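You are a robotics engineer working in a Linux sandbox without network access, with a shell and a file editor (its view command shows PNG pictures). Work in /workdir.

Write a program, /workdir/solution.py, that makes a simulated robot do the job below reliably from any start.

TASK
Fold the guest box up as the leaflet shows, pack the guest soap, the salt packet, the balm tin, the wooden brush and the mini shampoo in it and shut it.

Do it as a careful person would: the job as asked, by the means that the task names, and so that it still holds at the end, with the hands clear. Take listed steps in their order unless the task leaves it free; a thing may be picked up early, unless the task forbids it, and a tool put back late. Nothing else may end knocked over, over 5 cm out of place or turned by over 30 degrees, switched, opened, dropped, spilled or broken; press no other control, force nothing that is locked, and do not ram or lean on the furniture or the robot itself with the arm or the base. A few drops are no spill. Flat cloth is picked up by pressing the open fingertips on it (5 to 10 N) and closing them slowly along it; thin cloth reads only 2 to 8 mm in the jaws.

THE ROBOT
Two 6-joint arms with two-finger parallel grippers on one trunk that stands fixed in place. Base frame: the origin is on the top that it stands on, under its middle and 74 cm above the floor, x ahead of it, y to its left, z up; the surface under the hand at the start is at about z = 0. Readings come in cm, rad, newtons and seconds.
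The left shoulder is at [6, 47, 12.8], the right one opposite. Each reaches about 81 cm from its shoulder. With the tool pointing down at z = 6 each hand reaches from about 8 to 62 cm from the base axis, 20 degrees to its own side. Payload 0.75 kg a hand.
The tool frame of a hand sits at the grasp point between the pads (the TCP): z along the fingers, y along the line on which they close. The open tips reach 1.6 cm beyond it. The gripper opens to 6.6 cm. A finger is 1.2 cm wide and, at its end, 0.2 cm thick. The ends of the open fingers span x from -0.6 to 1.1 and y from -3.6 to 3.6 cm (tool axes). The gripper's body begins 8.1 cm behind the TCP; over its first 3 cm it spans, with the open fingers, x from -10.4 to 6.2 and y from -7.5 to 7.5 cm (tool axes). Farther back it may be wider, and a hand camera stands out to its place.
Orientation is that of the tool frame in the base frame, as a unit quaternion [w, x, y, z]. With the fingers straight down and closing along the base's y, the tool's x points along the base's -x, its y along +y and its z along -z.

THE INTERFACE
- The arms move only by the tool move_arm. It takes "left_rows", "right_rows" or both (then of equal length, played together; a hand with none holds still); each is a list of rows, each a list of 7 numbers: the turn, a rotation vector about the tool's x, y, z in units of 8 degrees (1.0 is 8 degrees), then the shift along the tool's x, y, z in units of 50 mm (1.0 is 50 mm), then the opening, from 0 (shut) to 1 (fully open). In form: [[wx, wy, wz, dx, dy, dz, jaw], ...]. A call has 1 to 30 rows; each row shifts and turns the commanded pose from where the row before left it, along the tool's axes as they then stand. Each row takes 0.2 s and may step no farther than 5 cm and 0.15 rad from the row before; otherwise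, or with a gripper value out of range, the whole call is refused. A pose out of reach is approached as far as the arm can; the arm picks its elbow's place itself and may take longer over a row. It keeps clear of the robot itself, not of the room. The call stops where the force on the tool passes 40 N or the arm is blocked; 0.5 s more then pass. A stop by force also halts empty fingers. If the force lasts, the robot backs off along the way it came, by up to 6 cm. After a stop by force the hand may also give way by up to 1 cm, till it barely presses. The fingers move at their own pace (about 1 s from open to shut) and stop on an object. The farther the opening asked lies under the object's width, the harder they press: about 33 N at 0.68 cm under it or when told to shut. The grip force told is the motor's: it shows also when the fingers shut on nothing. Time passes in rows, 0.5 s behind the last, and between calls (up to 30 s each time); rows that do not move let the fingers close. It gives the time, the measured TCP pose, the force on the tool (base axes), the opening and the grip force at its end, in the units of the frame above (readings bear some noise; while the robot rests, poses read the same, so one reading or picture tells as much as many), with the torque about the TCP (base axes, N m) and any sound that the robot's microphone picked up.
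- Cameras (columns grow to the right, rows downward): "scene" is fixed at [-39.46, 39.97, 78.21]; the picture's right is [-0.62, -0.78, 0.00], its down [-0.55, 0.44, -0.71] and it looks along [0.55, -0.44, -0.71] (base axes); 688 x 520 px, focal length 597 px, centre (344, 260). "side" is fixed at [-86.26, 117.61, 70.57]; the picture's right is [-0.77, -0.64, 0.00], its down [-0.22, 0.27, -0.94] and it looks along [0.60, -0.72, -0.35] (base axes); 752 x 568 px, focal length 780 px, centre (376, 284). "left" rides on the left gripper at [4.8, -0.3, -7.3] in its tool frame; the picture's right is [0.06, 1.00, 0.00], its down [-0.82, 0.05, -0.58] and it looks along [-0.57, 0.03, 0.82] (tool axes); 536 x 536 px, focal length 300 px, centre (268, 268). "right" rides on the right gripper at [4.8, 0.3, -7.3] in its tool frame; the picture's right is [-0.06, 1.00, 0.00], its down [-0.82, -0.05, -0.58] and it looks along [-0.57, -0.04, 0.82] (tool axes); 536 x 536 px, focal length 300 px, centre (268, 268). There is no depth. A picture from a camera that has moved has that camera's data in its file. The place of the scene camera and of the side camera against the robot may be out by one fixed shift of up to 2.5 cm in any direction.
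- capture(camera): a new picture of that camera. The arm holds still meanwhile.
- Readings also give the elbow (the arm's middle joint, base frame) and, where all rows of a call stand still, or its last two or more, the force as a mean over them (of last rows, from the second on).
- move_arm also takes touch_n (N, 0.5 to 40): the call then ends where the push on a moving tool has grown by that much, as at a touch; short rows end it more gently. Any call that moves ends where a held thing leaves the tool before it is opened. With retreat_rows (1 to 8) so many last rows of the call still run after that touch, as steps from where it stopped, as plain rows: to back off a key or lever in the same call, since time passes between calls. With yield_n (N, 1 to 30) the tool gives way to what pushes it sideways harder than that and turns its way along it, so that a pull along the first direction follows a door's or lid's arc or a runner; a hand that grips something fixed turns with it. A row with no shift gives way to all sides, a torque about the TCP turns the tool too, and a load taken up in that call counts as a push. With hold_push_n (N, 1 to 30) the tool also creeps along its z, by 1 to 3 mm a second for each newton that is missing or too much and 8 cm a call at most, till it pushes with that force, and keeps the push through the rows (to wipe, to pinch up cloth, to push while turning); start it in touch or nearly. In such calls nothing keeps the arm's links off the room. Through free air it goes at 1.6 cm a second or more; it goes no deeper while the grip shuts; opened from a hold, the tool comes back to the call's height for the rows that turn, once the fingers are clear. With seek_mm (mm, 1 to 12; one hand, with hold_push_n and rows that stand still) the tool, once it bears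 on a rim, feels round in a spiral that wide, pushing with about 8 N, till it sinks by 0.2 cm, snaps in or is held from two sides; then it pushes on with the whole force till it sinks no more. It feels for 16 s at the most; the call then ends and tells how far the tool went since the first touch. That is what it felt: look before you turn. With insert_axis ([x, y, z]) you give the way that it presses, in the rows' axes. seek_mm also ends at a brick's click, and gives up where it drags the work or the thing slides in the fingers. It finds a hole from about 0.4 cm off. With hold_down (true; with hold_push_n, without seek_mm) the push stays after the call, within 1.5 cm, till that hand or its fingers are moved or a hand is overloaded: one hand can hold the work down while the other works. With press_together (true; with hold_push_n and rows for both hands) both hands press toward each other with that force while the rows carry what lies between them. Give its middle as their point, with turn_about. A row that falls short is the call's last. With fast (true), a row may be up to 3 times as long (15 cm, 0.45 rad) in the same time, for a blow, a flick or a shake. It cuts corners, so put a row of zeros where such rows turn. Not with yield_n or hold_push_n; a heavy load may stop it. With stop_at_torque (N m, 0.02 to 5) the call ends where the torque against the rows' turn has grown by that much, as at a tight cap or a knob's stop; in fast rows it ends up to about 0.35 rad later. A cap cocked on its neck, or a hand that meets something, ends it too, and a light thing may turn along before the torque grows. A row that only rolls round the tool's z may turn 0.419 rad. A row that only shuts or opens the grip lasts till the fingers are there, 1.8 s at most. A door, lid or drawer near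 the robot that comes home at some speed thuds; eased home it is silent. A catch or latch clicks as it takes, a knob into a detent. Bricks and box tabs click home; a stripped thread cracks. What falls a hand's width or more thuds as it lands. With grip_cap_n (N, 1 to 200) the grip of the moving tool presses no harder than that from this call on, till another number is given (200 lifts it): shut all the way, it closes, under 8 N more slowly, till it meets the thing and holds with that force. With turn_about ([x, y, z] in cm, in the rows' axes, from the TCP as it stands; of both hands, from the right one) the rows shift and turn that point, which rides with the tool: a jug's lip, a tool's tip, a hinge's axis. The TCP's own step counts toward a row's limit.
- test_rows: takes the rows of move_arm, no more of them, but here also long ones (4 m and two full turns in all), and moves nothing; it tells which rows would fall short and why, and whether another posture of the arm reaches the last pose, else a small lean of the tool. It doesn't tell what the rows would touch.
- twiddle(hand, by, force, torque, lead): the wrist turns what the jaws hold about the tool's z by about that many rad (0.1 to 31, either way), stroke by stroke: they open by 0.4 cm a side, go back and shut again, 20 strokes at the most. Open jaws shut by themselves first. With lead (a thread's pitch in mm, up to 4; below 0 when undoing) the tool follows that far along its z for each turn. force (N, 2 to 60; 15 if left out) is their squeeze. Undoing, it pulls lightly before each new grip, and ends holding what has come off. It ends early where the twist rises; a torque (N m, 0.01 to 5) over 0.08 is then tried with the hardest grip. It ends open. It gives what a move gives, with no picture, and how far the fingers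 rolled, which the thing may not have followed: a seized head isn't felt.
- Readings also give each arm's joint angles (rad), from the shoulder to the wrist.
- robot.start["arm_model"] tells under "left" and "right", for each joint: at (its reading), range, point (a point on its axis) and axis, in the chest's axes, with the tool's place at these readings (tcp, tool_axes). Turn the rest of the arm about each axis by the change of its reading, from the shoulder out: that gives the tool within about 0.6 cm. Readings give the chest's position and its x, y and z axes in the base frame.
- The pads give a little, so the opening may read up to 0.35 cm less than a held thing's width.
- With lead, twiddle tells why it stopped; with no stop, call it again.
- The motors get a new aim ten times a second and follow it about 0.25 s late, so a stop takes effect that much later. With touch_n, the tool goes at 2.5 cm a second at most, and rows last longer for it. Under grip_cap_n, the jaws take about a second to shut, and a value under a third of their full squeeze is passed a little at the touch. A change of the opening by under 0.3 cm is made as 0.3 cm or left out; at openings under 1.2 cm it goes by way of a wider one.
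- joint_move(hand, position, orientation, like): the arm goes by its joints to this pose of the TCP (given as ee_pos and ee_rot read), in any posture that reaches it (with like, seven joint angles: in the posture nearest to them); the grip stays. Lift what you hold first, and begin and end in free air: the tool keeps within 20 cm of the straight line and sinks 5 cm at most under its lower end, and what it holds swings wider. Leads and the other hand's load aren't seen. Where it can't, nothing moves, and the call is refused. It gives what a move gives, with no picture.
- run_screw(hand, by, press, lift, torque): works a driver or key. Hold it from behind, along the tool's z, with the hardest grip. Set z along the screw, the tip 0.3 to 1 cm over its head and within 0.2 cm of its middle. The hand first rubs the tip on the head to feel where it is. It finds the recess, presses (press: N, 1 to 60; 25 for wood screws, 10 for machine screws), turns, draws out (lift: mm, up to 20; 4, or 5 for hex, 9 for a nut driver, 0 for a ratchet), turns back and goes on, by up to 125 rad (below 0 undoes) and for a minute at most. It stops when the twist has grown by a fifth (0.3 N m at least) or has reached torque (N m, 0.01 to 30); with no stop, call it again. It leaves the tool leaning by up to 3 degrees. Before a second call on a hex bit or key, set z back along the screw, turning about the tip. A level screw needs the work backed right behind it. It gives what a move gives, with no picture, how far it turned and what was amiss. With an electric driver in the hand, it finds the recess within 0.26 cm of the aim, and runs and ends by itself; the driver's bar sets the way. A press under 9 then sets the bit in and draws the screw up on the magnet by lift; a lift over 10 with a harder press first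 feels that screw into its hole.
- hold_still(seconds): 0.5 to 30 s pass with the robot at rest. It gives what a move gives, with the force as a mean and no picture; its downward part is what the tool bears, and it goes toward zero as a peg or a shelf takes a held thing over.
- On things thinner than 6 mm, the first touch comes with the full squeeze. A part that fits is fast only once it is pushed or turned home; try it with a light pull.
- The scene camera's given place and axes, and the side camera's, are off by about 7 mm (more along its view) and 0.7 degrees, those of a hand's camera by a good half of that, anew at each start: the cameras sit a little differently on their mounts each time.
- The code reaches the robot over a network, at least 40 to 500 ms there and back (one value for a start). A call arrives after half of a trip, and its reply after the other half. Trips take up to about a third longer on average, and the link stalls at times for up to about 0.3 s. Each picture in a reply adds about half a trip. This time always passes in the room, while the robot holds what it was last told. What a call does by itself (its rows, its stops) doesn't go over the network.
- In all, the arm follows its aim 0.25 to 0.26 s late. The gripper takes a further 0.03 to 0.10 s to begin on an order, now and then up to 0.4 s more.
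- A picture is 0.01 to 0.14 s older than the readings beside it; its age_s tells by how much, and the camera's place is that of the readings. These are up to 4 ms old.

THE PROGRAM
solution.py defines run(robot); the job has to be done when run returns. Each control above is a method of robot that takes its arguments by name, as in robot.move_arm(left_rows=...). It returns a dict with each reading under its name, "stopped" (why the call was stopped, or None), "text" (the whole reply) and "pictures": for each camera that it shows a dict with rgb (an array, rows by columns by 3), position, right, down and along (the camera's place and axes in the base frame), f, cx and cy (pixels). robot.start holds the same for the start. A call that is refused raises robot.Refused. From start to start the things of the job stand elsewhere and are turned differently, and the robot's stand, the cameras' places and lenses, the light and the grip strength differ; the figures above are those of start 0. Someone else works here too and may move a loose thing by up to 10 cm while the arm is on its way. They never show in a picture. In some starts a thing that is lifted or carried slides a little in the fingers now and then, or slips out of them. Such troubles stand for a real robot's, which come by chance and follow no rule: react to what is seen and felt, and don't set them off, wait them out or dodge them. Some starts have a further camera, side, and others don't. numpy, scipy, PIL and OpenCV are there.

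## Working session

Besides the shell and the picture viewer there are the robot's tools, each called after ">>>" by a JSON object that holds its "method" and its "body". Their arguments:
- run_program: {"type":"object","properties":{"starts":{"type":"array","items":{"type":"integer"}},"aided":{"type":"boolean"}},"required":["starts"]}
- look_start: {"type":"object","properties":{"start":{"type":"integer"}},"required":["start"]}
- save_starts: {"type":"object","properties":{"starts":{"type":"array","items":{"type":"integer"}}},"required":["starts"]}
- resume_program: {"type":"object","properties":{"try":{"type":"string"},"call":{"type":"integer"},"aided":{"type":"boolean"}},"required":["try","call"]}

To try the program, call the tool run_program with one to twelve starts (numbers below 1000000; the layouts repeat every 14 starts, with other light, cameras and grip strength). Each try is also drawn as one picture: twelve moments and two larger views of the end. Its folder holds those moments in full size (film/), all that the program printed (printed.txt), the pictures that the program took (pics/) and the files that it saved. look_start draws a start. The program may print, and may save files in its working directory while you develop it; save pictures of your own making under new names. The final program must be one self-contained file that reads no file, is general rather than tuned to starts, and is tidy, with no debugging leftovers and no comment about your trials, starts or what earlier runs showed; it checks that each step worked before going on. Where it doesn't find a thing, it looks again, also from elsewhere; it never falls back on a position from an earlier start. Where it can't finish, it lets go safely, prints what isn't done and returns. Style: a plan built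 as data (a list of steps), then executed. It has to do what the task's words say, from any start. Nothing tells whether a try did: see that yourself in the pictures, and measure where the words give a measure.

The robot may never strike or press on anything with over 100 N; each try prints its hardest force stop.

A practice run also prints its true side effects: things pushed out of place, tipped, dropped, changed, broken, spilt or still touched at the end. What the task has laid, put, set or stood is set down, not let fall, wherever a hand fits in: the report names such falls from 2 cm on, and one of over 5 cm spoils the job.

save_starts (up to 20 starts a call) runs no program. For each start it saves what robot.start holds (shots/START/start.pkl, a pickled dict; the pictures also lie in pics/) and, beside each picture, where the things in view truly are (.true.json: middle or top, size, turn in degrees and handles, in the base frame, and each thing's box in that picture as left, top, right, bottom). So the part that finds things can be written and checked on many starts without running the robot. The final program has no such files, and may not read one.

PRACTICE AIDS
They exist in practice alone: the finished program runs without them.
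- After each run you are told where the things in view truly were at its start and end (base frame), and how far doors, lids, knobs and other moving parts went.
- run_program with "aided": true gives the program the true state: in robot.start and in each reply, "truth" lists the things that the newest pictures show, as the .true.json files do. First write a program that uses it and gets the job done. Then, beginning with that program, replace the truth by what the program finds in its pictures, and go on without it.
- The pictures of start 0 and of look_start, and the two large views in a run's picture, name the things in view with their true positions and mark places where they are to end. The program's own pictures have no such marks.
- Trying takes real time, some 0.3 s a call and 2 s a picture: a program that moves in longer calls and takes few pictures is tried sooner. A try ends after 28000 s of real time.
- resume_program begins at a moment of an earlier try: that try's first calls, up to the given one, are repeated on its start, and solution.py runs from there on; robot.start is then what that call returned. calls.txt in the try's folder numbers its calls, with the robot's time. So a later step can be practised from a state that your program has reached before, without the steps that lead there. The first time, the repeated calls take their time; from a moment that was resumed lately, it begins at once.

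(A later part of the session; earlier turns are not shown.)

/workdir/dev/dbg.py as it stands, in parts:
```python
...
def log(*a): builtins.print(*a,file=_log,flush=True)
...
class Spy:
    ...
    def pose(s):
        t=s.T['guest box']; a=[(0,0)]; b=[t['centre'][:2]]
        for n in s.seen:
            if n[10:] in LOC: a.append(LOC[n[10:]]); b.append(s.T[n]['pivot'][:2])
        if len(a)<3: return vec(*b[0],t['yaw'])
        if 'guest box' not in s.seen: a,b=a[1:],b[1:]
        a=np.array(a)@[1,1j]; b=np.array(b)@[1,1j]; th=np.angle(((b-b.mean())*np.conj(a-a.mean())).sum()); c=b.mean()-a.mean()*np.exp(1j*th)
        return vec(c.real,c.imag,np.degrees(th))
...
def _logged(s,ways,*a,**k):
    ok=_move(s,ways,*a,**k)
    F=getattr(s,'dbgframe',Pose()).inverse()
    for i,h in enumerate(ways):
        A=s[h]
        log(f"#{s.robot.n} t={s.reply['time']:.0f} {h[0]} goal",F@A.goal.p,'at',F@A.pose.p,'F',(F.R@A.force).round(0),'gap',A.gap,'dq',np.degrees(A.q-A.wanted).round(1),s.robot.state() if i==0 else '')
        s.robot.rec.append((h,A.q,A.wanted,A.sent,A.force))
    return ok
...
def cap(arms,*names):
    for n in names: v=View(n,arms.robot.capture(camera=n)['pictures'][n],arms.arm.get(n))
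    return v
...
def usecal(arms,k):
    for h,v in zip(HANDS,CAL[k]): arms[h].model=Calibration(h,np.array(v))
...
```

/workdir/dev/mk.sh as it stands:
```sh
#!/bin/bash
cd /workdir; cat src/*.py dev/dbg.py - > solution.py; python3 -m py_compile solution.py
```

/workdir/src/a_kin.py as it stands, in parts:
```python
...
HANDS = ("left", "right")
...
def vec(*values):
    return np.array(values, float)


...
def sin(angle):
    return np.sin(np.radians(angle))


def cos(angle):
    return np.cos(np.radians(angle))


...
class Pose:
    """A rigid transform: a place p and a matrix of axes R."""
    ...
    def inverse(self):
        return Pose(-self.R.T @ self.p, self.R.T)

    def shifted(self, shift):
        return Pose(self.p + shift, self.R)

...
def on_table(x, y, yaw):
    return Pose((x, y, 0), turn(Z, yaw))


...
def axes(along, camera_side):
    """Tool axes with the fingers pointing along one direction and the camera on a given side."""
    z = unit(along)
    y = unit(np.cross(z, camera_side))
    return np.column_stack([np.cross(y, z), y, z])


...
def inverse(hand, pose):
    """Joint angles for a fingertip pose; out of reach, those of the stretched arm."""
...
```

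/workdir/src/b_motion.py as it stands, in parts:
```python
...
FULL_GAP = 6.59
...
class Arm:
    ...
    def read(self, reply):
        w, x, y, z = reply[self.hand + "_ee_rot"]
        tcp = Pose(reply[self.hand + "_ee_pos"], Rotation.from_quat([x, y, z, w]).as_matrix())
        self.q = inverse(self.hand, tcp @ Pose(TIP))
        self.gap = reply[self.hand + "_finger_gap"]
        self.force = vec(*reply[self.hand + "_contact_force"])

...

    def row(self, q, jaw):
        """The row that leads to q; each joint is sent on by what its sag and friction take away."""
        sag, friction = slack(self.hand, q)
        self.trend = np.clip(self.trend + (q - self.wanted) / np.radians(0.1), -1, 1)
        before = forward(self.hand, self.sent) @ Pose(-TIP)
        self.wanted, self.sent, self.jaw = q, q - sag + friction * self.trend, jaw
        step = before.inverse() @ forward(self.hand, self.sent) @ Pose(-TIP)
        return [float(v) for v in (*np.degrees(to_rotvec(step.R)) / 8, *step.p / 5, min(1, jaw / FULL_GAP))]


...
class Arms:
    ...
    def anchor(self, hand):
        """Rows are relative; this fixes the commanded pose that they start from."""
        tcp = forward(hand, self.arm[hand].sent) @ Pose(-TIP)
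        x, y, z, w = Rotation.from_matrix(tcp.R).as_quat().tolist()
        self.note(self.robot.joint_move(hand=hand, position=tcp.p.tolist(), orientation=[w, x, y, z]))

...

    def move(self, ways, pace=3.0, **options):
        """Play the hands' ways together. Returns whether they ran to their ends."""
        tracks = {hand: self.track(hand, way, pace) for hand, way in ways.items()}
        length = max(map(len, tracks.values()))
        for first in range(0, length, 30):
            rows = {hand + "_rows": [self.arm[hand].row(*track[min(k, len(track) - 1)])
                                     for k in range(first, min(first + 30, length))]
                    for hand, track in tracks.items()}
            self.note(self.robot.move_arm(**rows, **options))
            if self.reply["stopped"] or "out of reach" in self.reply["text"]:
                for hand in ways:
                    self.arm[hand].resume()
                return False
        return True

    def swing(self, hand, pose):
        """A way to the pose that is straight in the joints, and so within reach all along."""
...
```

```bash
cd /workdir && cut -c1-200 runs/010_start0/log.txt
```

```text
#3 t=87 r goal [0.  6.  1.5] at [0.05 5.96 1.41] F [0. 1. 2.] gap 0.0 dq [ 0.   0.1  0.  -0.2  0.   0. ] box [6.9, -17.6, 0.2] -6 
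#4 t=90 r goal [ 2.78  8.29 -0.1 ] at [2.54 8.4  0.24] F [-4. -5.  7.] gap 0.0 dq [ 0.2 -0.5  0.   0.3 -0.  -0.2] box [9.3, -15.6, 0.2] -6 
#5 t=92 r goal [13.75 -0.64  8.  ] at [13.55 -0.52  8.15] F [1. 3. 1.] gap 0.0 dq [ 0.4 -0.1 -0.2  0.   0.2  0.1] box [9.3, -15.6, 0.2] -6 
[  9.3  -15.58  -5.65]
#6 t=98 l goal [4.  8.  1.5] at [4.03 8.18 1.26] F [ 1. -1.  1.] gap 0.0 dq [ 0.1  0.1  0.2 -0.2  0.1 -0. ] box [9.3, -15.6, 0.2] -6 
#7 t=100 l goal [ 3.95  8.5  -1.7 ] at [4.09 7.59 0.41] F [-2.  7. 25.] gap 0.0 dq [-0.1 -1.6 -1.   0.   0.2 -0.3] box [9.3, -16.1, 0.2] -6 
[  9.3  -16.1   -5.81]
   !! ['stopped in row 8 (right hand): the force on the tool passed its limit at 40 N (the readings are from after the stop); the commanded pose is now the measured one']
#8 t=102 r goal [16.3  -2.21  1.98] at [16.3  -2.21  1.98] F [ 1.  1. -1.] gap 0.0 dq [0. 0. 0. 0. 0. 0.] box [9.3, -16.1, 0.2] -6 
#9 t=104 r goal [16.5 -2.   0.3] at [16.97 -1.56  1.62] F [-3. -4.  7.] gap 0.0 dq [ 0.  -2.1 -0.4 -0.   0.1  0.4] box [9.3, -16.1, 0.2] -6 
#10 t=105 r goal [16.5 -2.  -0. ] at [17.09 -1.43  1.28] F [-3. -2.  7.] gap 0.0 dq [ 0.  -2.1 -0.6  0.  -0.1  0.4] box [9.3, -16.1, 0.2] -6 
#11 t=106 r goal [16.5  -2.   -0.15] at [17.   -1.42  1.07] F [-3. -2.  4.] gap 0.0 dq [ 0.1 -1.9 -0.6  0.2 -0.   0.2] box [9.3, -16.1, 0.2] -6 
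#12 t=108 r goal [15.5  -2.   -0.15] at [15.81 -1.73  0.89] F [ 3.  2. -1.] gap 0.0 dq [ 0.1 -1.9 -0.1 -0.3 -0.   0. ] box [9.3, -16.1, 0.2] -6 
#13 t=109 r goal [15.   -2.   -0.15] at [15.36 -1.67  0.87] F [ 3.  3. -1.] gap 0.0 dq [ 0.1 -1.8 -0.3 -0.3  0.1  0.1] box [9.3, -16.1, 0.2] -6 
#14 t=110 r goal [14.6  -2.   -0.15] at [14.95 -1.71  0.87] F [ 2.  2. -1.] gap 0.0 dq [ 0.1 -1.8 -0.2 -0.3  0.   0.2] box [9.3, -16.1, 0.2] -6 
#15 t=111 r goal [14.2  -2.   -0.15] at [14.55 -1.74  0.84] F [ 3.  2. -1.] gap 0.0 dq [ 0.1 -1.8 -0.1 -0.3  0.   0.2] box [9.3, -16.1, 0.2] -6 
#16 t=112 r goal [14.1 -2.   0.2] at [14.32 -1.72  1.25] F [ 3.  1. -2.] gap 0.0 dq [ 0.2 -1.9 -0.1 -0.3  0.1  0.3] box [9.3, -16.1, 0.2] -6 
#17 t=113 r goal [14.  -2.   0.6] at [14.21 -1.77  1.59] F [ 2.  1. -2.] gap 0.0 dq [ 0.2 -1.9 -0.  -0.3  0.   0.2] box [9.3, -16.1, 0.2] -6 
#18 t=114 r goal [13.8 -2.   1. ] at [14.01 -1.79  2.05] F [ 2.  2. -2.] gap 0.0 dq [ 0.2 -1.9 -0.1 -0.4  0.2  0.3] box [9.3, -16.1, 0.2] -6 
#19 t=115 r goal [13.  -2.   1.5] at [13.31 -1.68  2.44] F [ 2.  3. -2.] gap 0.0 dq [ 0.2 -1.5 -0.5 -0.3  0.3  0.2] box [9.3, -16.1, 0.2] -6 
#20 t=117 r goal [12. -2.  2.] at [12.38 -1.78  2.87] F [ 2.  1. -2.] gap 0.0 dq [ 0.  -1.5 -0.5 -0.4  0.3  0.1] box [9.3, -16.1, 0.2] -6 
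#21 t=118 r goal [11.  -2.   2.5] at [11.32 -1.77  3.4 ] F [ 2.  3. -2.] gap 0.0 dq [ 0.1 -1.5 -0.5 -0.4  0.4  0.2] box [9.3, -16.1, 0.2] -6 
#22 cap right box [9.3, -16.1, 0.2] -6 
#23 cap scene box [9.3, -16.1, 0.2] -6 
#24 t=122 r goal [17. -2.  6.] at [17.17 -1.9   7.03] F [-2. -2. -0.] gap 0.0 dq [ 0.  -1.8 -0.1 -0.1  0.1 -0.3] box [9.3, -16.1, 0.2] -6 
#25 t=124 r goal [17. -2.  6.] at [17.25 -1.87  7.07] F [-2. -3.  1.] gap 0.0 dq [-0.  -1.7 -0.3 -0.2  0.2 -0.3] box [9.3, -16.1, 0.2] -6 
```

View /workdir/runs/010_start0/c023_scene.png

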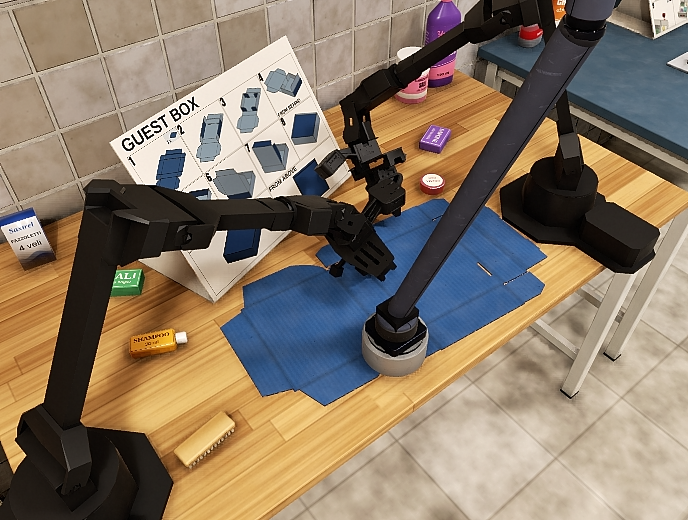

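```bash
cd /workdir && cat >> dev/dbg.py <<'EOF'
def by_finger(p,R,side,gap=FULL_GAP):
    """pose with the finger lying toward `side` at p"""
    return Pose(p-R[:,1]*np.sign(R[:,1]@side)*gap/2,R)
EOF
dev/mk.sh <<'EOF'
def experiment(arms,spy):
    usecal(arms,0)
    for h in HANDS: arms.anchor(h)
    B=on_table(*spy.pose()); arms.dbgframe=B
    H=Pose(B@vec(4,11,0),axes((0,-0.6,-1),Y))
    arms.move({'left':[0.0]+arms.swing('left',H.shifted(Z*5))+[H.shifted(Z*1.5)]})
    arms.move({'left':[H.shifted(Z*0.3),H.shifted(vec(0,1.0,-1.7))]},pace=0.5)
    B=on_table(*spy.pose()); arms.dbgframe=B; log(spy.pose())
    R=B.R@axes((-sin(20),0,-cos(20)),-Y)
    T=lambda x,z:by_finger(B@vec(x,-4,z),R,X)
    log('offset',B.inverse()@T(0,0).p)
    arms.move({'right':arms.swing('right',T(16,4))+[T(16,1)]})
    for x,z in [(16,0.3),(16,0),(16,-0.15),(15,-0.15),(14.6,-0.15),(14.2,-0.15),(14.1,0.2),(14,0.6),(13.8,1.0),(13,1.5),(12,2),(11,2.5)]:
        arms.move({'right':[T(x,z)]},pace=0.3)
    cap(arms,'right','scene')
    arms.move({'right':[T(14,4),T(17,6)]},pace=1)
    arms.move({'right':[None]*10})
EOF
```

```text
(no output)
```

>>> {"method": "resume_program", "body": {"try": "007_start0", "call": 25, "aided": true}}

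```text
start 0: the program ran to its end; ended at 114 s after 21 calls; force stops 0; side effects: guest box back is still touched; picture: runs/011_start0/film.png
truly, at the start (base frame, cm): guest box middle [6.9, -17.6, 0.2], turned -6.0 degrees; guest soap middle [36.8, -44.6, 1.1], turned 117.0 degrees; guest box inside top [6.9, -17.5, 0.3], turned -6.0 degrees; salt packet middle [38.5, 27.4, 1.1], turned -124.0 degrees; balm tin middle [25.6, -33.0, 1.0], turned 54.0 degrees; wooden brush middle [4.0, 30.7, 1.1], turned 99.0 degrees; mini shampoo middle [23.2, 28.4, 1.1], turned -113.0 degrees; guest box leaflet middle [38.9, -0.6, 13.3], turned -77.0 degrees; guest box right lid wing middle [20.5, 4.6, 0.2], turned to 0.0 degrees (shut 90.0, open 0.0); guest box right side middle [19.2, -18.9, 0.2], turned to 0.0 degrees (shut 90.0, open 0.0); guest box right front ear middle [18.0, -30.6, 0.2], turned to -0.0 degrees (shut 90.0, open 0.0); guest box right back ear middle [20.3, -7.2, 0.2], turned to 0.0 degrees (shut 90.0, open 0.0); guest box lid flap middle [10.3, 16.2, 0.2], turned to 0.0 degrees (shut 90.0, open 0.0); guest box lid middle [9.2, 5.4, 0.2], turned to 0.0 degrees (shut 90.0, open 0.0); pocket tissue pack middle [54.0, 37.0, 5.3], turned -98.0 degrees; guest box front wall middle [5.7, -29.4, 0.2], turned to -0.0 degrees (shut 90.0, open 0.0)
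truly, at the end (base frame, cm): guest box middle [6.7, -17.7, 0.2], turned -7.0 degrees; guest soap middle [36.8, -44.6, 1.1], turned 117.0 degrees; guest box inside top [6.7, -17.5, 0.3], turned -7.0 degrees; salt packet middle [38.5, 27.4, 1.1], turned -124.0 degrees; balm tin middle [25.6, -33.0, 1.0], turned 54.0 degrees; wooden brush middle [4.0, 30.7, 1.1], turned 99.0 degrees; mini shampoo middle [23.2, 28.4, 1.1], turned -113.0 degrees; guest box back wall middle [8.1, -5.9, 0.2], turned to 0.0 degrees (shut 90.0, open 0.0); guest box right back ear middle [20.3, -7.5, 0.3], turned to 1.1 degrees (shut 90.0, open 0.0); guest box right side middle [18.9, -19.1, 0.2], turned to 1.4 degrees (shut 90.0, open 0.0); guest box right front ear middle [17.5, -30.8, 0.2], turned to -0.0 degrees (shut 90.0, open 0.0); guest box lid middle [9.4, 5.3, 0.2], turned to 0.1 degrees (shut 90.0, open 0.0); guest box right lid wing middle [20.6, 4.3, 0.2], turned to 0.1 degrees (shut 90.0, open 0.0); guest box left back ear middle [-4.2, -4.6, 0.2], turned to 1.2 degrees (shut 90.0, open 0.0); guest box front wall middle [5.3, -29.4, 0.2], turned to -0.0 degrees (shut 90.0, open 0.0); guest box left lid wing middle [-1.8, 7.0, 0.2], turned to 0.0 degrees (shut 90.0, open 0.0)
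truly, parts that move: guest box right lid wing turns from 90 (shut) to 0 (open) degrees: 0 at the start, 0 to 0.1 on the way, 0.1 at the end; guest box right side turns from 90 (shut) to 0 (open) degrees: 0 at the start, 0 to 1.4 on the way, 1.4 at the end; guest box right front ear turns from 90 (shut) to 0 (open) degrees: -0 at the start, -0 to -0 on the way, -0 at the end; guest box right back ear turns from 90 (shut) to 0 (open) degrees: 0 at the start, 0 to 1.1 on the way, 1.1 at the end; guest box lid flap turns from 90 (shut) to 0 (open) degrees: 0 at the start, 0 to 0 on the way, -0 at the end; guest box lid turns from 90 (shut) to 0 (open) degrees: 0 at the start, 0 to 0.1 on the way, 0.1 at the end; guest box front wall turns from 90 (shut) to 0 (open) degrees: -0 at the start, -0 to -0 on the way, -0 at the end; guest box wall top turns from 90 (shut) to 0 (open) degrees: -0 at the start, -0 to -0 on the way, 0 at the end
```

```bash
cd /workdir && cut -c1-200 runs/011_start0/log.txt
```

```text
#3 t=88 l goal [ 4.  11.   1.5] at [ 4.06 11.02  1.42] F [-0. -1.  1.] gap 0.0 dq [ 0.1  0.2 -0.3  0.1  0.5 -0.2] box [6.9, -17.6, 0.2] -6 
#4 t=90 l goal [ 3.9  11.99 -1.7 ] at [ 4.04 10.85  0.46] F [-0.  4. 25.] gap 0.0 dq [-0.1 -1.5 -1.2 -0.2 -0.1  0. ] box [6.9, -17.8, 0.2] -6 
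[  6.89 -17.8   -5.87]
offset [-3.1  -4.    1.13]
#5 t=94 r goal [12.9  -4.    2.13] at [12.9  -3.88  2.27] F [1. 1. 1.] gap 6.59 dq [ 0.2 -0.1 -0.3 -0.2  0.3  0.3] box [6.9, -17.8, 0.2] -6 
#6 t=95 r goal [12.9  -4.    1.43] at [12.89 -3.97  1.47] F [0. 1. 2.] gap 6.59 dq [ 0.2 -0.1 -0.1 -0.2  0.   0.5] box [6.9, -17.8, 0.2] -6 
#7 t=96 r goal [12.9  -4.    1.13] at [12.87 -4.01  1.18] F [ 0. -0.  1.] gap 6.59 dq [ 0.1 -0.1 -0.  -0.1  0.1  0.4] box [6.9, -17.8, 0.2] -6 
#8 t=97 r goal [12.9  -4.    0.98] at [12.91 -4.    1.16] F [-1. -3.  9.] gap 6.55 dq [ 0.  -0.3 -0.  -0.1  0.2  0.3] box [6.9, -17.8, 0.2] -6 
#9 t=98 r goal [11.9  -4.    0.98] at [12.36 -3.94  1.12] F [4. 2. 2.] gap 6.59 dq [-0.5 -0.2 -0.2 -0.3 -0.2 -0.2] box [6.9, -17.8, 0.2] -6 
#10 t=99 r goal [11.5  -4.    0.98] at [11.91 -3.88  1.13] F [4. 1. 0.] gap 6.59 dq [-0.5 -0.2 -0.3 -0.1 -0.1 -0.2] box [6.9, -17.8, 0.2] -6 
#11 t=100 r goal [11.1  -4.    0.98] at [11.62 -3.86  1.11] F [7. 2. 2.] gap 6.59 dq [-0.5 -0.1 -0.4 -0.4 -0.2  0.1] box [6.9, -17.8, 0.2] -6 
#12 t=102 r goal [11.   -4.    1.33] at [11.47 -3.95  1.36] F [ 6.  1. -3.] gap 6.59 dq [-0.5  0.  -0.3 -0.4 -0.2  0. ] box [6.8, -17.7, 0.2] -6 tilt 1 
#13 t=103 r goal [10.9  -4.    1.73] at [11.02 -3.94  1.75] F [ 0. -0. -2.] gap 6.59 dq [-0.1  0.2 -0.3 -0.1  0.2 -0.3] box [6.7, -17.7, 0.2] -7 
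#14 t=104 r goal [10.7  -4.    2.13] at [10.82 -3.82  2.22] F [ 0.  1. -2.] gap 6.59 dq [ 0.1  0.  -0.4 -0.2  0.  -0. ] box [6.7, -17.7, 0.2] -7 
#15 t=105 r goal [ 9.9  -4.    2.63] at [ 9.9  -4.06  2.59] F [ 2.  2. -1.] gap 6.59 dq [-0.1  0.1  0.  -0.   0.1 -0.3] box [6.7, -17.7, 0.2] -7 
#16 t=107 r goal [ 8.9  -4.    3.13] at [ 8.83 -4.01  3.08] F [ 1.  2. -1.] gap 6.59 dq [ 0.1  0.1 -0.  -0.   0.1 -0.1] box [6.7, -17.7, 0.2] -7 
#17 t=108 r goal [ 7.9  -4.    3.63] at [ 7.72 -4.1   3.58] F [ 2.  3. -1.] gap 6.59 dq [ 0.3 -0.1  0.2 -0.1 -0.   0.4] box [6.7, -17.7, 0.2] -7 
#18 cap right box [6.7, -17.7, 0.2] -7 
#19 cap scene box [6.7, -17.7, 0.2] -7 
#20 t=112 r goal [13.9  -4.    7.13] at [13.96 -4.05  7.12] F [-2. -2. -0.] gap 6.59 dq [-0.  -0.1  0.1 -0.2 -0.1  0. ] box [6.7, -17.7, 0.2] -7 
#21 t=114 r goal [13.9  -4.    7.13] at [14.   -4.05  7.12] F [-1. -2.  1.] gap 6.59 dq [ 0.1  0.1 -0.2 -0.4  0.2  0.2] box [6.7, -17.7, 0.2] -7 
```

```bash
cd /workdir && sed -i 's/abs(s.T\[n\]\[.now.\])>1.5/abs(s.T[n]["now"])>0.7/' dev/dbg.py && dev/mk.sh <<'EOF'
def experiment(arms,spy):
    usecal(arms,0)
    for h in HANDS: arms.anchor(h)
    B=on_table(*spy.pose()); arms.dbgframe=B
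    H=Pose(B@vec(4,7.5,0),axes((0,-0.7,-1),Y))
    arms.move({'left':[0.0]+arms.swing('left',H.shifted(Z*5))+[H.shifted(Z*1.5)]})
    arms.move({'left':[H.shifted(Z*0.3),H.shifted(vec(0,1.2,-1.9))]},pace=0.5)
    B=on_table(*spy.pose()); arms.dbgframe=B; log(spy.pose())
    R=B.R@axes((-sin(45),0,-cos(45)),-Y)
    T=lambda x,z:by_finger(B@vec(x,-6,z),R,X)
    log('offset',B.inverse()@T(0,0).p)
    arms.move({'right':arms.swing('right',T(15.5,4))+[T(15.5,1)]})
    for x,z in [(15.5,0.3),(15.5,-0.1),(15,-0.1),(14.6,-0.1),(14.2,-0.1),(13.8,-0.1),(13.4,-0.1),(13.4,0.1),(13.4,0.3),(13.4,0.6),(13.2,1.0),(13,1.5),(12,2),(11,2.5)]:
        arms.move({'right':[T(x,z)]},pace=0.3)
    cap(arms,'right','scene')
    arms.move({'right':[T(14,4),T(17,6)]},pace=1)
    arms.move({'right':[None]*10})
EOF
```

```text
(no output)
```

>>> {"method": "resume_program", "body": {"try": "007_start0", "call": 25, "aided": true}}

```text
start 0: the program ran to its end; ended at 116 s after 23 calls; force stops 0; side effects: guest box is still touched; picture: runs/012_start0/film.png
truly, at the start (base frame, cm): guest box middle [6.9, -17.6, 0.2], turned -6.0 degrees; guest soap middle [36.8, -44.6, 1.1], turned 117.0 degrees; guest box inside top [6.9, -17.5, 0.3], turned -6.0 degrees; salt packet middle [38.5, 27.4, 1.1], turned -124.0 degrees; balm tin middle [25.6, -33.0, 1.0], turned 54.0 degrees; wooden brush middle [4.0, 30.7, 1.1], turned 99.0 degrees; mini shampoo middle [23.2, 28.4, 1.1], turned -113.0 degrees; guest box leaflet middle [38.9, -0.6, 13.3], turned -77.0 degrees; guest box right lid wing middle [20.5, 4.6, 0.2], turned to 0.0 degrees (shut 90.0, open 0.0); guest box right side middle [19.2, -18.9, 0.2], turned to 0.0 degrees (shut 90.0, open 0.0); guest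 box right front ear middle [18.0, -30.6, 0.2], turned to -0.0 degrees (shut 90.0, open 0.0); guest box right back ear middle [20.3, -7.2, 0.2], turned to 0.0 degrees (shut 90.0, open 0.0); guest box lid flap middle [10.3, 16.2, 0.2], turned to 0.0 degrees (shut 90.0, open 0.0); guest box lid middle [9.2, 5.4, 0.2], turned to 0.0 degrees (shut 90.0, open 0.0); pocket tissue pack middle [54.0, 37.0, 5.3], turned -98.0 degrees; guest box front wall middle [5.7, -29.4, 0.2], turned to -0.0 degrees (shut 90.0, open 0.0)
truly, at the end (base frame, cm): guest box middle [6.3, -17.4, 0.2], turned -9.0 degrees; guest soap middle [36.8, -44.6, 1.1], turned 117.0 degrees; guest box inside top [6.4, -17.2, 0.3], turned -9.0 degrees; salt packet middle [38.5, 27.4, 1.1], turned -124.0 degrees; balm tin middle [25.6, -33.0, 1.0], turned 54.0 degrees; wooden brush middle [4.0, 30.7, 1.1], turned 99.0 degrees; mini shampoo middle [23.2, 28.4, 1.1], turned -113.0 degrees; guest box back wall middle [8.2, -5.7, 0.2], turned to 0.1 degrees (shut 90.0, open 0.0); guest box right back ear middle [20.3, -7.7, 0.2], turned to 0.1 degrees (shut 90.0, open 0.0); guest box right side middle [18.5, -19.3, 0.2], turned to 1.2 degrees (shut 90.0, open 0.0); guest box right front ear middle [16.7, -30.9, 0.2], turned to -0.0 degrees (shut 90.0, open 0.0); guest box lid middle [9.9, 5.5, 0.2], turned to -0.1 degrees (shut 90.0, open 0.0); guest box left back ear middle [-4.0, -3.8, 0.2], turned to 0.1 degrees (shut 90.0, open 0.0); guest box right lid wing middle [21.1, 4.1, 0.2], turned to 0.0 degrees (shut 90.0, open 0.0); guest box left side middle [-5.8, -15.4, 0.2], turned to 0.1 degrees (shut 90.0, open 0.0); guest box front wall middle [4.5, -29.0, 0.2], turned to 0.2 degrees (shut 90.0, open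 0.0)
truly, parts that move: guest box right lid wing turns from 90 (shut) to 0 (open) degrees: 0 at the start, 0 to 0 on the way, 0 at the end; guest box right side turns from 90 (shut) to 0 (open) degrees: 0 at the start, 0 to 2.7 on the way, 1.2 at the end; guest box right front ear turns from 90 (shut) to 0 (open) degrees: -0 at the start, -0 to -0 on the way, -0 at the end; guest box right back ear turns from 90 (shut) to 0 (open) degrees: 0 at the start, 0 to 0.1 on the way, 0.1 at the end; guest box lid flap turns from 90 (shut) to 0 (open) degrees: 0 at the start, 0 to 0 on the way, 0 at the end; guest box lid turns from 90 (shut) to 0 (open) degrees: 0 at the start, -0.1 to 0 on the way, -0.1 at the end; guest box front wall turns from 90 (shut) to 0 (open) degrees: -0 at the start, -0 to 0.2 on the way, 0.2 at the end; guest box wall top turns from 90 (shut) to 0 (open) degrees: -0 at the start, -0 to -0 on the way, -0 at the end
```

```bash
cd /workdir && cut -c1-200 runs/012_start0/log.txt
```

```text
#3 t=88 l goal [4.  7.5 1.5] at [4.04 7.55 1.31] F [-0. -1.  1.] gap 0.0 dq [ 0.1  0.3 -0.4 -0.1  0.6 -0.1] box [6.9, -17.6, 0.2] -6 
#4 t=90 l goal [ 3.88  8.69 -1.9 ] at [4.01 7.39 0.49] F [-0. -2. 21.] gap 0.0 dq [-0.1 -1.4 -1.4 -0.2 -0.3 -0.2] box [6.9, -17.7, 0.2] -6 
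[  6.9  -17.74  -5.64]
offset [-2.33 -6.    2.33]
#5 t=94 r goal [13.17 -6.    3.33] at [13.06 -5.98  3.37] F [0. 1. 2.] gap 6.59 dq [ 0.2 -0.4  0.3  0.1 -0.3  0.4] box [6.9, -17.7, 0.2] -6 
#6 t=95 r goal [13.17 -6.    2.63] at [13.07 -6.03  2.55] F [0. 1. 2.] gap 6.59 dq [ 0.1  0.   0.2 -0.  -0.2  0.2] box [6.9, -17.7, 0.2] -6 
#7 t=96 r goal [13.17 -6.    2.23] at [13.09 -6.05  2.44] F [ 1. -2.  9.] gap 6.52 dq [-0.  -0.4  0.2  0.1  0.2  0.5] box [6.9, -17.7, 0.2] -6 
#8 t=97 r goal [12.67 -6.    2.23] at [13.03 -6.05  2.39] F [ 7. -1.  6.] gap 6.57 dq [-0.3 -0.6 -0.1 -0.4 -0.2  0.4] box [6.9, -17.7, 0.2] -6 
#9 t=98 r goal [12.27 -6.    2.23] at [12.73 -5.97  2.42] F [7. 2. 5.] gap 6.59 dq [-0.5 -0.6 -0.2 -0.2 -0.3  0.2] box [6.9, -17.7, 0.2] -6 
#10 t=99 r goal [11.87 -6.    2.23] at [12.43 -5.94  2.43] F [6. 1. 5.] gap 6.59 dq [-0.6 -0.6 -0.3 -0.2 -0.2  0.1] box [6.9, -17.7, 0.2] -6 
#11 t=100 r goal [11.47 -6.    2.23] at [12.11 -5.89  2.41] F [8. 1. 4.] gap 6.59 dq [-0.7 -0.6 -0.3 -0.2 -0.4  0.1] box [6.7, -17.6, 0.2] -7 
#12 t=102 r goal [11.07 -6.    2.23] at [11.71 -5.92  2.42] F [9. 2. 5.] gap 6.59 dq [-0.7 -0.6 -0.3 -0.2 -0.4  0.2] box [6.5, -17.5, 0.2] -8 
#13 t=102 r goal [11.07 -6.    2.43] at [11.57 -5.99  2.44] F [ 7. -0. -2.] gap 6.59 dq [-0.5 -0.3 -0.2 -0.3 -0.5  0. ] box [6.4, -17.4, 0.2] -8 
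#14 t=103 r goal [11.07 -6.    2.63] at [11.49 -6.05  2.61] F [ 5. -1. -2.] gap 6.59 dq [-0.5 -0.1 -0.2 -0.3 -0.3 -0.1] box [6.4, -17.4, 0.2] -9 
#15 t=104 r goal [11.07 -6.    2.93] at [11.45 -6.07  2.78] F [ 3. -2. -4.] gap 6.59 dq [-0.3  0.3 -0.4 -0.6 -0.1  0.2] box [6.3, -17.4, 0.2] -9 RS=3
#16 t=106 r goal [10.87 -6.    3.33] at [10.93 -5.96  3.28] F [ 2.  1. -1.] gap 6.59 dq [-0.   0.2 -0.1 -0.  -0.   0. ] box [6.3, -17.4, 0.2] -9 RS=1
#17 t=106 r goal [10.67 -6.    3.83] at [10.64 -6.07  3.79] F [ 2.  1. -2.] gap 6.59 dq [-0.1 -0.1  0.2  0.  -0.2 -0.1] box [6.3, -17.4, 0.2] -9 RS=1
#18 t=108 r goal [ 9.67 -6.    4.33] at [ 9.76 -6.03  4.16] F [ 1.  2. -2.] gap 6.59 dq [-0.1  0.5 -0.2 -0.1  0.  -0.3] box [6.3, -17.4, 0.2] -9 RS=1
#19 t=109 r goal [ 8.67 -6.    4.83] at [ 8.8  -5.96  4.69] F [ 2.  2. -2.] gap 6.59 dq [-0.   0.1 -0.1 -0.2 -0.4  0.1] box [6.3, -17.4, 0.2] -9 RS=1
#20 cap right box [6.3, -17.4, 0.2] -9 RS=1
#21 cap scene box [6.3, -17.4, 0.2] -9 RS=1
#22 t=113 r goal [14.67 -6.    8.33] at [14.79 -6.04  8.31] F [-2. -1.  0.] gap 6.59 dq [-0.1  0.2 -0.2 -0.2  0.1 -0.4] box [6.3, -17.4, 0.2] -9 RS=1
#23 t=116 r goal [14.67 -6.    8.33] at [14.87 -6.03  8.33] F [-3. -1. -0.] gap 6.59 dq [-0.1  0.3 -0.4 -0.3  0.2 -0.4] box [6.3, -17.4, 0.2] -9 RS=1
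```

```bash
cd /workdir && dev/mk.sh <<'EOF'
def experiment(arms,spy):
    usecal(arms,0)
    for h in HANDS: arms.anchor(h)
    B=on_table(*spy.pose()); arms.dbgframe=B
    Rt=lambda t:B.R@axes((-sin(t),0,-cos(t)),-Y)
    A=lambda x,z,t,gap=FULL_GAP:by_finger(B@vec(x,-4,z),Rt(t),-X,gap)
    arms.move({'right':arms.swing('right',A(8.75,4,2.6))+[A(8.75,1,2.6)]})
    arms.move({'right':[A(8.75,-0.25,2.6)]},pace=0.4)
    arms.move({'right':[0.0,None,None,None]},grip_cap_n=7)
    g=arms['right'].gap; x=8.75+(FULL_GAP-g)/2
    for t in (0,-3,-6,-10,-20,-30,-45):
        arms.move({'right':[A(x,-0.15,t,g)]},pace=0.4)
    cap(arms,'right','scene')
    arms.move({'right':[FULL_GAP,None,None,None]},grip_cap_n=200)
    arms.move({'right':[A(x-1.5,1.5,-45,g)]},pace=0.4)
    arms.move({'right':[None]*10})
    arms.move({'right':[None]*30})
EOF
```

```text
(no output)
```

>>> {"method": "resume_program", "body": {"try": "007_start0", "call": 25, "aided": true}}

```text
start 0: the program ran to its end; ended at 117 s after 18 calls; force stops 0; side effects: none; picture: runs/013_start0/film.png
truly, at the start (base frame, cm): guest box middle [6.9, -17.6, 0.2], turned -6.0 degrees; guest soap middle [36.8, -44.6, 1.1], turned 117.0 degrees; guest box inside top [6.9, -17.5, 0.3], turned -6.0 degrees; salt packet middle [38.5, 27.4, 1.1], turned -124.0 degrees; balm tin middle [25.6, -33.0, 1.0], turned 54.0 degrees; wooden brush middle [4.0, 30.7, 1.1], turned 99.0 degrees; mini shampoo middle [23.2, 28.4, 1.1], turned -113.0 degrees; guest box leaflet middle [38.9, -0.6, 13.3], turned -77.0 degrees; guest box right lid wing middle [20.5, 4.6, 0.2], turned to 0.0 degrees (shut 90.0, open 0.0); guest box right side middle [19.2, -18.9, 0.2], turned to 0.0 degrees (shut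 90.0, open 0.0); guest box right front ear middle [18.0, -30.6, 0.2], turned to -0.0 degrees (shut 90.0, open 0.0); guest box right back ear middle [20.3, -7.2, 0.2], turned to 0.0 degrees (shut 90.0, open 0.0); guest box lid flap middle [10.3, 16.2, 0.2], turned to 0.0 degrees (shut 90.0, open 0.0); guest box lid middle [9.2, 5.4, 0.2], turned to 0.0 degrees (shut 90.0, open 0.0); pocket tissue pack middle [54.0, 37.0, 5.3], turned -98.0 degrees; guest box front wall middle [5.7, -29.4, 0.2], turned to -0.0 degrees (shut 90.0, open 0.0)
truly, at the end (base frame, cm): guest box middle [7.0, -17.6, 0.2], turned -6.0 degrees; guest soap middle [36.8, -44.6, 1.1], turned 117.0 degrees; guest box inside top [7.1, -17.4, 0.3], turned -6.0 degrees; salt packet middle [38.5, 27.4, 1.1], turned -124.0 degrees; balm tin middle [25.6, -33.0, 1.0], turned 54.0 degrees; wooden brush middle [4.0, 30.7, 1.1], turned 99.0 degrees; mini shampoo middle [23.2, 28.4, 1.1], turned -113.0 degrees; guest box right side middle [19.3, -18.9, 0.2], turned to 0.1 degrees (shut 90.0, open 0.0); guest box right front ear middle [18.1, -30.5, 0.2], turned to 0.0 degrees (shut 90.0, open 0.0); guest box front wall middle [5.9, -29.4, 0.2], turned to 0.0 degrees (shut 90.0, open 0.0); guest box wall top middle [5.6, -32.4, 0.2], turned to -0.0 degrees (shut 90.0, open 0.0); guest box right back ear middle [20.5, -7.2, 0.2], turned to 0.0 degrees (shut 90.0, open 0.0); guest box inner wall middle [5.3, -35.3, 0.2], turned to -0.0 degrees (shut 90.0, open 0.0); guest box back wall middle [8.2, -5.8, 0.2], turned to -0.0 degrees (shut 90.0, open 0.0); guest box left side middle [-5.2, -16.4, 0.2], turned to 0.0 degrees (shut 90.0, open 0.0); guest box left front ear middle [-6.4, -28.1, 0.2], turned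 to 0.0 degrees (shut 90.0, open 0.0)
truly, parts that move: guest box right lid wing turns from 90 (shut) to 0 (open) degrees: 0 at the start, 0 to 0 on the way, 0 at the end; guest box right side turns from 90 (shut) to 0 (open) degrees: 0 at the start, 0 to 9.7 on the way, 0.1 at the end; guest box right front ear turns from 90 (shut) to 0 (open) degrees: -0 at the start, -0 to -0 on the way, 0 at the end; guest box right back ear turns from 90 (shut) to 0 (open) degrees: 0 at the start, 0 to 0 on the way, 0 at the end; guest box lid flap turns from 90 (shut) to 0 (open) degrees: 0 at the start, 0 to 0 on the way, 0 at the end; guest box lid turns from 90 (shut) to 0 (open) degrees: 0 at the start, 0 to 0 on the way, 0 at the end; guest box front wall turns from 90 (shut) to 0 (open) degrees: -0 at the start, -0 to -0 on the way, 0 at the end; guest box wall top turns from 90 (shut) to 0 (open) degrees: -0 at the start, -0 to -0 on the way, -0 at the end
```

```bash
cd /workdir && cut -c1-200 runs/013_start0/log.txt
```

```text
#3 t=86 r goal [12.04 -4.    0.85] at [12.04 -4.09  0.94] F [1. 1. 1.] gap 6.59 dq [-0.1 -0.3  0.2  0.1  0.  -0.3] box [6.9, -17.6, 0.2] -6 
#4 t=88 r goal [12.04 -4.   -0.4 ] at [12.06 -4.03  0.11] F [-2. -6. 24.] gap 6.55 dq [-0.  -1.  -0.1 -0.1  0.8  0.3] box [6.9, -17.6, 0.2] -6 
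#5 t=94 r goal [12.04 -4.   -0.4 ] at [12.08 -3.97  0.11] F [-0. -5. 22.] gap 5.93 dq [-0.2 -1.  -0.1  0.3  0.6 -0.2] box [7.2, -17.6, 0.2] -6 
#6 t=95 r goal [12.04 -4.   -0.15] at [12.09 -3.96  0.23] F [2. 0. 8.] gap 5.93 dq [-0.3 -0.8  0.1  0.5  0.2 -0.7] box [7.2, -17.6, 0.2] -6 RS=3
#7 t=96 r goal [12.04 -4.    0.01] at [12.09 -3.95  0.38] F [-0. -2. 11.] gap 5.93 dq [-0.3 -0.8  0.   0.5  0.2 -0.6] box [7.2, -17.6, 0.2] -6 RS=6
#8 t=97 r goal [12.03 -4.    0.16] at [12.1  -3.95  0.55] F [-0. -1.  8.] gap 5.91 dq [-0.3 -0.9  0.   0.4  0.2 -0.6] box [7.2, -17.6, 0.2] -6 RS=10
#9 t=98 r goal [12.   -4.    0.36] at [12.   -3.86  0.7 ] F [1. 1. 1.] gap 4.54 dq [ 0.1 -0.8  0.2 -0.1 -0.2  0.1] box [7.5, -17.6, 0.2] -5 
#10 t=100 r goal [11.87 -4.    0.86] at [11.83 -4.05  1.06] F [-1.  0.  1.] gap 2.15 dq [ 0.2 -0.5  0.1 -0.1  0.3  0.3] box [7.5, -17.6, 0.2] -5 
#11 t=101 r goal [11.65 -4.    1.33] at [11.62 -4.07  1.26] F [0. 1. 1.] gap 0.06 dq [-0.   0.1  0.1  0.1 -0.1 -0. ] box [7.5, -17.6, 0.2] -5 
#12 t=102 r goal [11.18 -4.    1.95] at [11.07 -3.9   2.1 ] F [ 1. -2.  1.] gap 0.0 dq [ 0.1 -0.4 -0.2  0.3  0.  -0.2] box [7.5, -17.6, 0.2] -5 
#13 cap right box [7.5, -17.6, 0.2] -5 
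#14 cap scene box [7.5, -17.6, 0.2] -5 
#15 t=106 r goal [11.18 -4.    1.95] at [11.48 -3.73  2.65] F [ 4. -5. 17.] gap 6.38 dq [-0.1 -0.7 -0.3 -0.8  1.1 -0.5] box [7.5, -17.6, 0.2] -5 
#16 t=108 r goal [ 9.68 -4.    3.6 ] at [ 9.63 -4.    3.57] F [ 0. -0. -2.] gap 6.59 dq [-0.1 -0.2  0.1  0.2 -0.3 -0.2] box [7.0, -17.6, 0.2] -6 
#17 t=110 r goal [ 9.68 -4.    3.6 ] at [ 9.61 -3.92  3.64] F [ 0.  0. -1.] gap 6.59 dq [-0.1 -0.2 -0.1  0.2 -0.2 -0.1] box [7.0, -17.6, 0.2] -6 
#18 t=117 r goal [ 9.68 -4.    3.6 ] at [ 9.59 -3.83  3.76] F [-1.  0. -1.] gap 6.59 dq [-0.  -0.4 -0.2  0.1 -0.1 -0.1] box [7.0, -17.6, 0.2] -6 
```

```bash
cd /workdir && sed -i "s/'gap',A.gap,/'M',(F.R@vec(*s.reply[h+'_moment'])).round(2),'gap',A.gap,s.reply[h+'_grasp_force'],/" dev/dbg.py && dev/mk.sh <<'EOF'
def experiment(arms,spy):
    usecal(arms,0)
    for h in HANDS: arms.anchor(h)
    B=on_table(*spy.pose()); arms.dbgframe=B
    Rt=lambda t:B.R@axes((-sin(t),0,-cos(t)),-Y)
    A=lambda x,z,t,gap=FULL_GAP:by_finger(B@vec(x,-4,z),Rt(t),-X,gap)
    arms.move({'right':arms.swing('right',A(8.75,4,2.6))+[A(8.75,1,2.6)]})
    arms.move({'right':[A(8.75,-0.3,2.6)]},pace=0.4)
    arms.move({'right':[0.0]},grip_cap_n=14)
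    g=arms['right'].gap; x=8.75+(FULL_GAP-g)/2
    for t in (-10,-20,-30,-45):
        arms.move({'right':[A(x,-0.35,t,g)]},pace=0.6)
    cap(arms,'right','scene')
    arms.move({'right':[A(x,0.6,-45,g)]},pace=0.6)
    arms.move({'right':[FULL_GAP]},grip_cap_n=200)
    arms.move({'right':[A(x-1.5,2,-45,g)]},pace=0.4)
    arms.move({'right':[None]*30})
EOF
```

```text
(no output)
```

>>> {"method": "resume_program", "body": {"try": "007_start0", "call": 25, "aided": true}}

```text
start 0: the program ran to its end; ended at 112 s after 15 calls; force stops 0; side effects: none; picture: runs/014_start0/film.png
truly, at the start (base frame, cm): guest box middle [6.9, -17.6, 0.2], turned -6.0 degrees; guest soap middle [36.8, -44.6, 1.1], turned 117.0 degrees; guest box inside top [6.9, -17.5, 0.3], turned -6.0 degrees; salt packet middle [38.5, 27.4, 1.1], turned -124.0 degrees; balm tin middle [25.6, -33.0, 1.0], turned 54.0 degrees; wooden brush middle [4.0, 30.7, 1.1], turned 99.0 degrees; mini shampoo middle [23.2, 28.4, 1.1], turned -113.0 degrees; guest box leaflet middle [38.9, -0.6, 13.3], turned -77.0 degrees; guest box right lid wing middle [20.5, 4.6, 0.2], turned to 0.0 degrees (shut 90.0, open 0.0); guest box right side middle [19.2, -18.9, 0.2], turned to 0.0 degrees (shut 90.0, open 0.0); guest box right front ear middle [18.0, -30.6, 0.2], turned to -0.0 degrees (shut 90.0, open 0.0); guest box right back ear middle [20.3, -7.2, 0.2], turned to 0.0 degrees (shut 90.0, open 0.0); guest box lid flap middle [10.3, 16.2, 0.2], turned to 0.0 degrees (shut 90.0, open 0.0); guest box lid middle [9.2, 5.4, 0.2], turned to 0.0 degrees (shut 90.0, open 0.0); pocket tissue pack middle [54.0, 37.0, 5.3], turned -98.0 degrees; guest box front wall middle [5.7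, -29.4, 0.2], turned to -0.0 degrees (shut 90.0, open 0.0)
truly, at the end (base frame, cm): guest box middle [7.2, -17.6, 0.2], turned -5.0 degrees; guest soap middle [36.8, -44.6, 1.1], turned 117.0 degrees; guest box inside top [7.2, -17.4, 0.3], turned -5.0 degrees; salt packet middle [38.5, 27.4, 1.1], turned -124.0 degrees; balm tin middle [25.6, -33.0, 1.0], turned 54.0 degrees; wooden brush middle [4.0, 30.7, 1.1], turned 99.0 degrees; mini shampoo middle [23.2, 28.4, 1.1], turned -113.0 degrees; guest box right side middle [19.5, -18.7, 0.2], turned to 0.0 degrees (shut 90.0, open 0.0); guest box right front ear middle [18.4, -30.4, 0.2], turned to 0.0 degrees (shut 90.0, open 0.0); guest box front wall middle [6.1, -29.3, 0.2], turned to 0.1 degrees (shut 90.0, open 0.0); guest box wall top middle [5.9, -32.3, 0.2], turned to -0.0 degrees (shut 90.0, open 0.0); guest box right back ear middle [20.5, -7.0, 0.2], turned to 0.1 degrees (shut 90.0, open 0.0); guest box inner wall middle [5.6, -35.2, 0.2], turned to -0.0 degrees (shut 90.0, open 0.0); guest box back wall middle [8.3, -5.8, 0.2], turned to 0.0 degrees (shut 90.0, open 0.0); guest box left side middle [-5.1, -16.5, 0.2], turned to 0.0 degrees (shut 90.0, open 0.0); guest box left front ear middle [-6.1, -28.2, 0.2], turned to 0.1 degrees (shut 90.0, open 0.0)
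truly, parts that move: guest box right lid wing turns from 90 (shut) to 0 (open) degrees: 0 at the start, 0 to 0 on the way, 0 at the end; guest box right side turns from 90 (shut) to 0 (open) degrees: 0 at the start, 0 to 0.1 on the way, 0 at the end; guest box right front ear turns from 90 (shut) to 0 (open) degrees: -0 at the start, -0 to -0 on the way, 0 at the end; guest box right back ear turns from 90 (shut) to 0 (open) degrees: 0 at the start, 0 to 0.1 on the way, 0.1 at the end; guest box lid flap turns from 90 (shut) to 0 (open) degrees: 0 at the start, 0 to 0 on the way, 0 at the end; guest box lid turns from 90 (shut) to 0 (open) degrees: 0 at the start, 0 to 0 on the way, 0 at the end; guest box front wall turns from 90 (shut) to 0 (open) degrees: -0 at the start, -0 to 0.1 on the way, 0.1 at the end; guest box wall top turns from 90 (shut) to 0 (open) degrees: -0 at the start, -0 to -0 on the way, -0 at the end
```

```bash
cd /workdir && cut -c1-220 runs/014_start0/log.txt
```

```text
#3 t=86 r goal [12.04 -4.    0.85] at [12.09 -4.09  0.95] F [1. 1. 1.] M [-0.08 -0.01 -0.01] gap 6.59 0.1 dq [-0.2 -0.3  0.1 -0.   0.1  0.1] box [6.9, -17.6, 0.2] -6 
#4 t=88 r goal [12.04 -4.   -0.45] at [12.06 -3.98  0.11] F [-3. -9. 31.] M [-0.57 -0.84 -0.26] gap 6.54 0.1 dq [ 0.  -1.  -0.2 -0.1  1.   0.7] box [6.9, -17.6, 0.2] -6 
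#5 t=94 r goal [12.04 -4.   -0.45] at [12.04 -3.92  0.1 ] F [ 0. -6. 26.] M [-0.27  0.56 -0.06] gap 5.93 12.4 dq [-0.1 -1.1 -0.1  0.2  0.6  0.2] box [7.1, -17.6, 0.2] -6 
#6 t=96 r goal [12.   -4.    0.16] at [11.97 -3.71  0.7 ] F [-1.  1.  4.] M [-0.07  0.12 -0.03] gap 4.45 0.0 dq [ 0.2 -1.1  0.  -0.1 -0.1  0.4] box [7.2, -17.6, 0.2] -5 
#7 t=97 r goal [11.87 -4.    0.66] at [11.9  -4.05  0.76] F [ 0. -0.  1.] M [0.02 0.02 0.03] gap 1.37 0.1 dq [ 0.  -0.3  0.1 -0.1  0.1  0.1] box [7.2, -17.6, 0.2] -5 
#8 t=98 r goal [11.65 -4.    1.13] at [11.58 -3.98  1.15] F [1. 1. 1.] M [ 0.02  0.04 -0.02] gap 0.0 25.5 dq [-0.1 -0.2 -0.   0.4 -0.2 -0.3] box [7.2, -17.6, 0.2] -5 
#9 t=100 r goal [11.18 -4.    1.75] at [11.18 -3.86  1.84] F [ 1. -2.  1.] M [0.02 0.07 0.06] gap 0.0 25.4 dq [-0.2 -0.4 -0.  -0.1 -0.3  0.1] box [7.2, -17.6, 0.2] -5 
#10 cap right box [7.2, -17.6, 0.2] -5 
#11 cap scene box [7.2, -17.6, 0.2] -5 
#12 t=102 r goal [11.18 -4.    2.7 ] at [11.05 -3.87  2.56] F [ 1. -0. -2.] M [0.09 0.06 0.03] gap 0.0 25.2 dq [ 0.   0.3 -0.3  0.3 -0.2 -0. ] box [7.2, -17.6, 0.2] -5 
#13 t=103 r goal [11.18 -4.    2.7 ] at [11.06 -3.81  2.73] F [ 0.  0. -1.] M [-0.01  0.07 -0.01] gap 6.59 0.2 dq [ 0.   0.1 -0.5  0.3  0.1 -0.2] box [7.2, -17.6, 0.2] -5 
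#14 t=105 r goal [ 9.68 -4.    4.1 ] at [ 9.54 -3.9   4.14] F [ 0. -0. -3.] M [0.05 0.04 0.06] gap 6.59 0.0 dq [ 0.1 -0.1 -0.2  0.3  0.  -0.2] box [7.2, -17.6, 0.2] -5 
#15 t=112 r goal [ 9.68 -4.    4.1 ] at [ 9.49 -3.76  4.26] F [ 0. -0. -1.] M [0.03 0.01 0.  ] gap 6.59 0.0 dq [ 0.2 -0.1 -0.5  0.3  0.2 -0. ] box [7.2, -17.6, 0.2] -5 
```

```bash
cd /workdir && python3 - <<'EOF'
s=open('src/b_motion.py').read()
s=s.replace("def row(self, q, jaw):","def row(self, q, jaw, pressing):")
s=s.replace("        self.trend = np.clip(self.trend + (q - self.wanted) / np.radians(0.1), -1, 1)\n","        if not pressing:\n            self.trend = np.clip(self.trend + (q - self.wanted) / np.radians(0.1), -1, 1)\n")
s=s.replace("def move(self, ways, pace=3.0, **options):","def move(self, ways, pace=3.0, pressing=(), **options):")
s=s.replace("len(track) - 1)])","len(track) - 1)], hand in pressing)")
open('src/b_motion.py','w').write(s)
EOF
dev/mk.sh <<'EOF'
def experiment(arms,spy):
    usecal(arms,0)
    for h in HANDS: arms.anchor(h)
    B=on_table(*spy.pose()); arms.dbgframe=B
    Rt=lambda t:B.R@axes((-sin(t),0,-cos(t)),-Y)
    A=lambda x,z,t,gap=FULL_GAP:by_finger(B@vec(x,-4,z),Rt(t),-X,gap)
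    arms.move({'right':arms.swing('right',A(8.75,4,2))+[A(8.75,1,2)]})
    arms.move({'right':[A(8.75,-0.2,2)]},pace=0.4)
    arms.move({'right':[0.0]},grip_cap_n=9)
    g=arms['right'].gap; x=8.75+(FULL_GAP-g)/2
    for t in (-2,-6,-10,-15,-20,-25,-30,-35,-40,-45):
        arms.move({'right':[A(x,-0.15-0.3*sin(t),t,g)]},pace=0.6,pressing=['right'])
    cap(arms,'right','scene')
    arms.move({'right':[A(x,0.8,-45,g)]},pace=0.6)
    arms.move({'right':[FULL_GAP]},grip_cap_n=200)
    arms.move({'right':[A(x-1.5,2,-45,g)]},pace=0.4)
    arms.move({'right':[None]*30})
EOF
```

```text
(no output)
```

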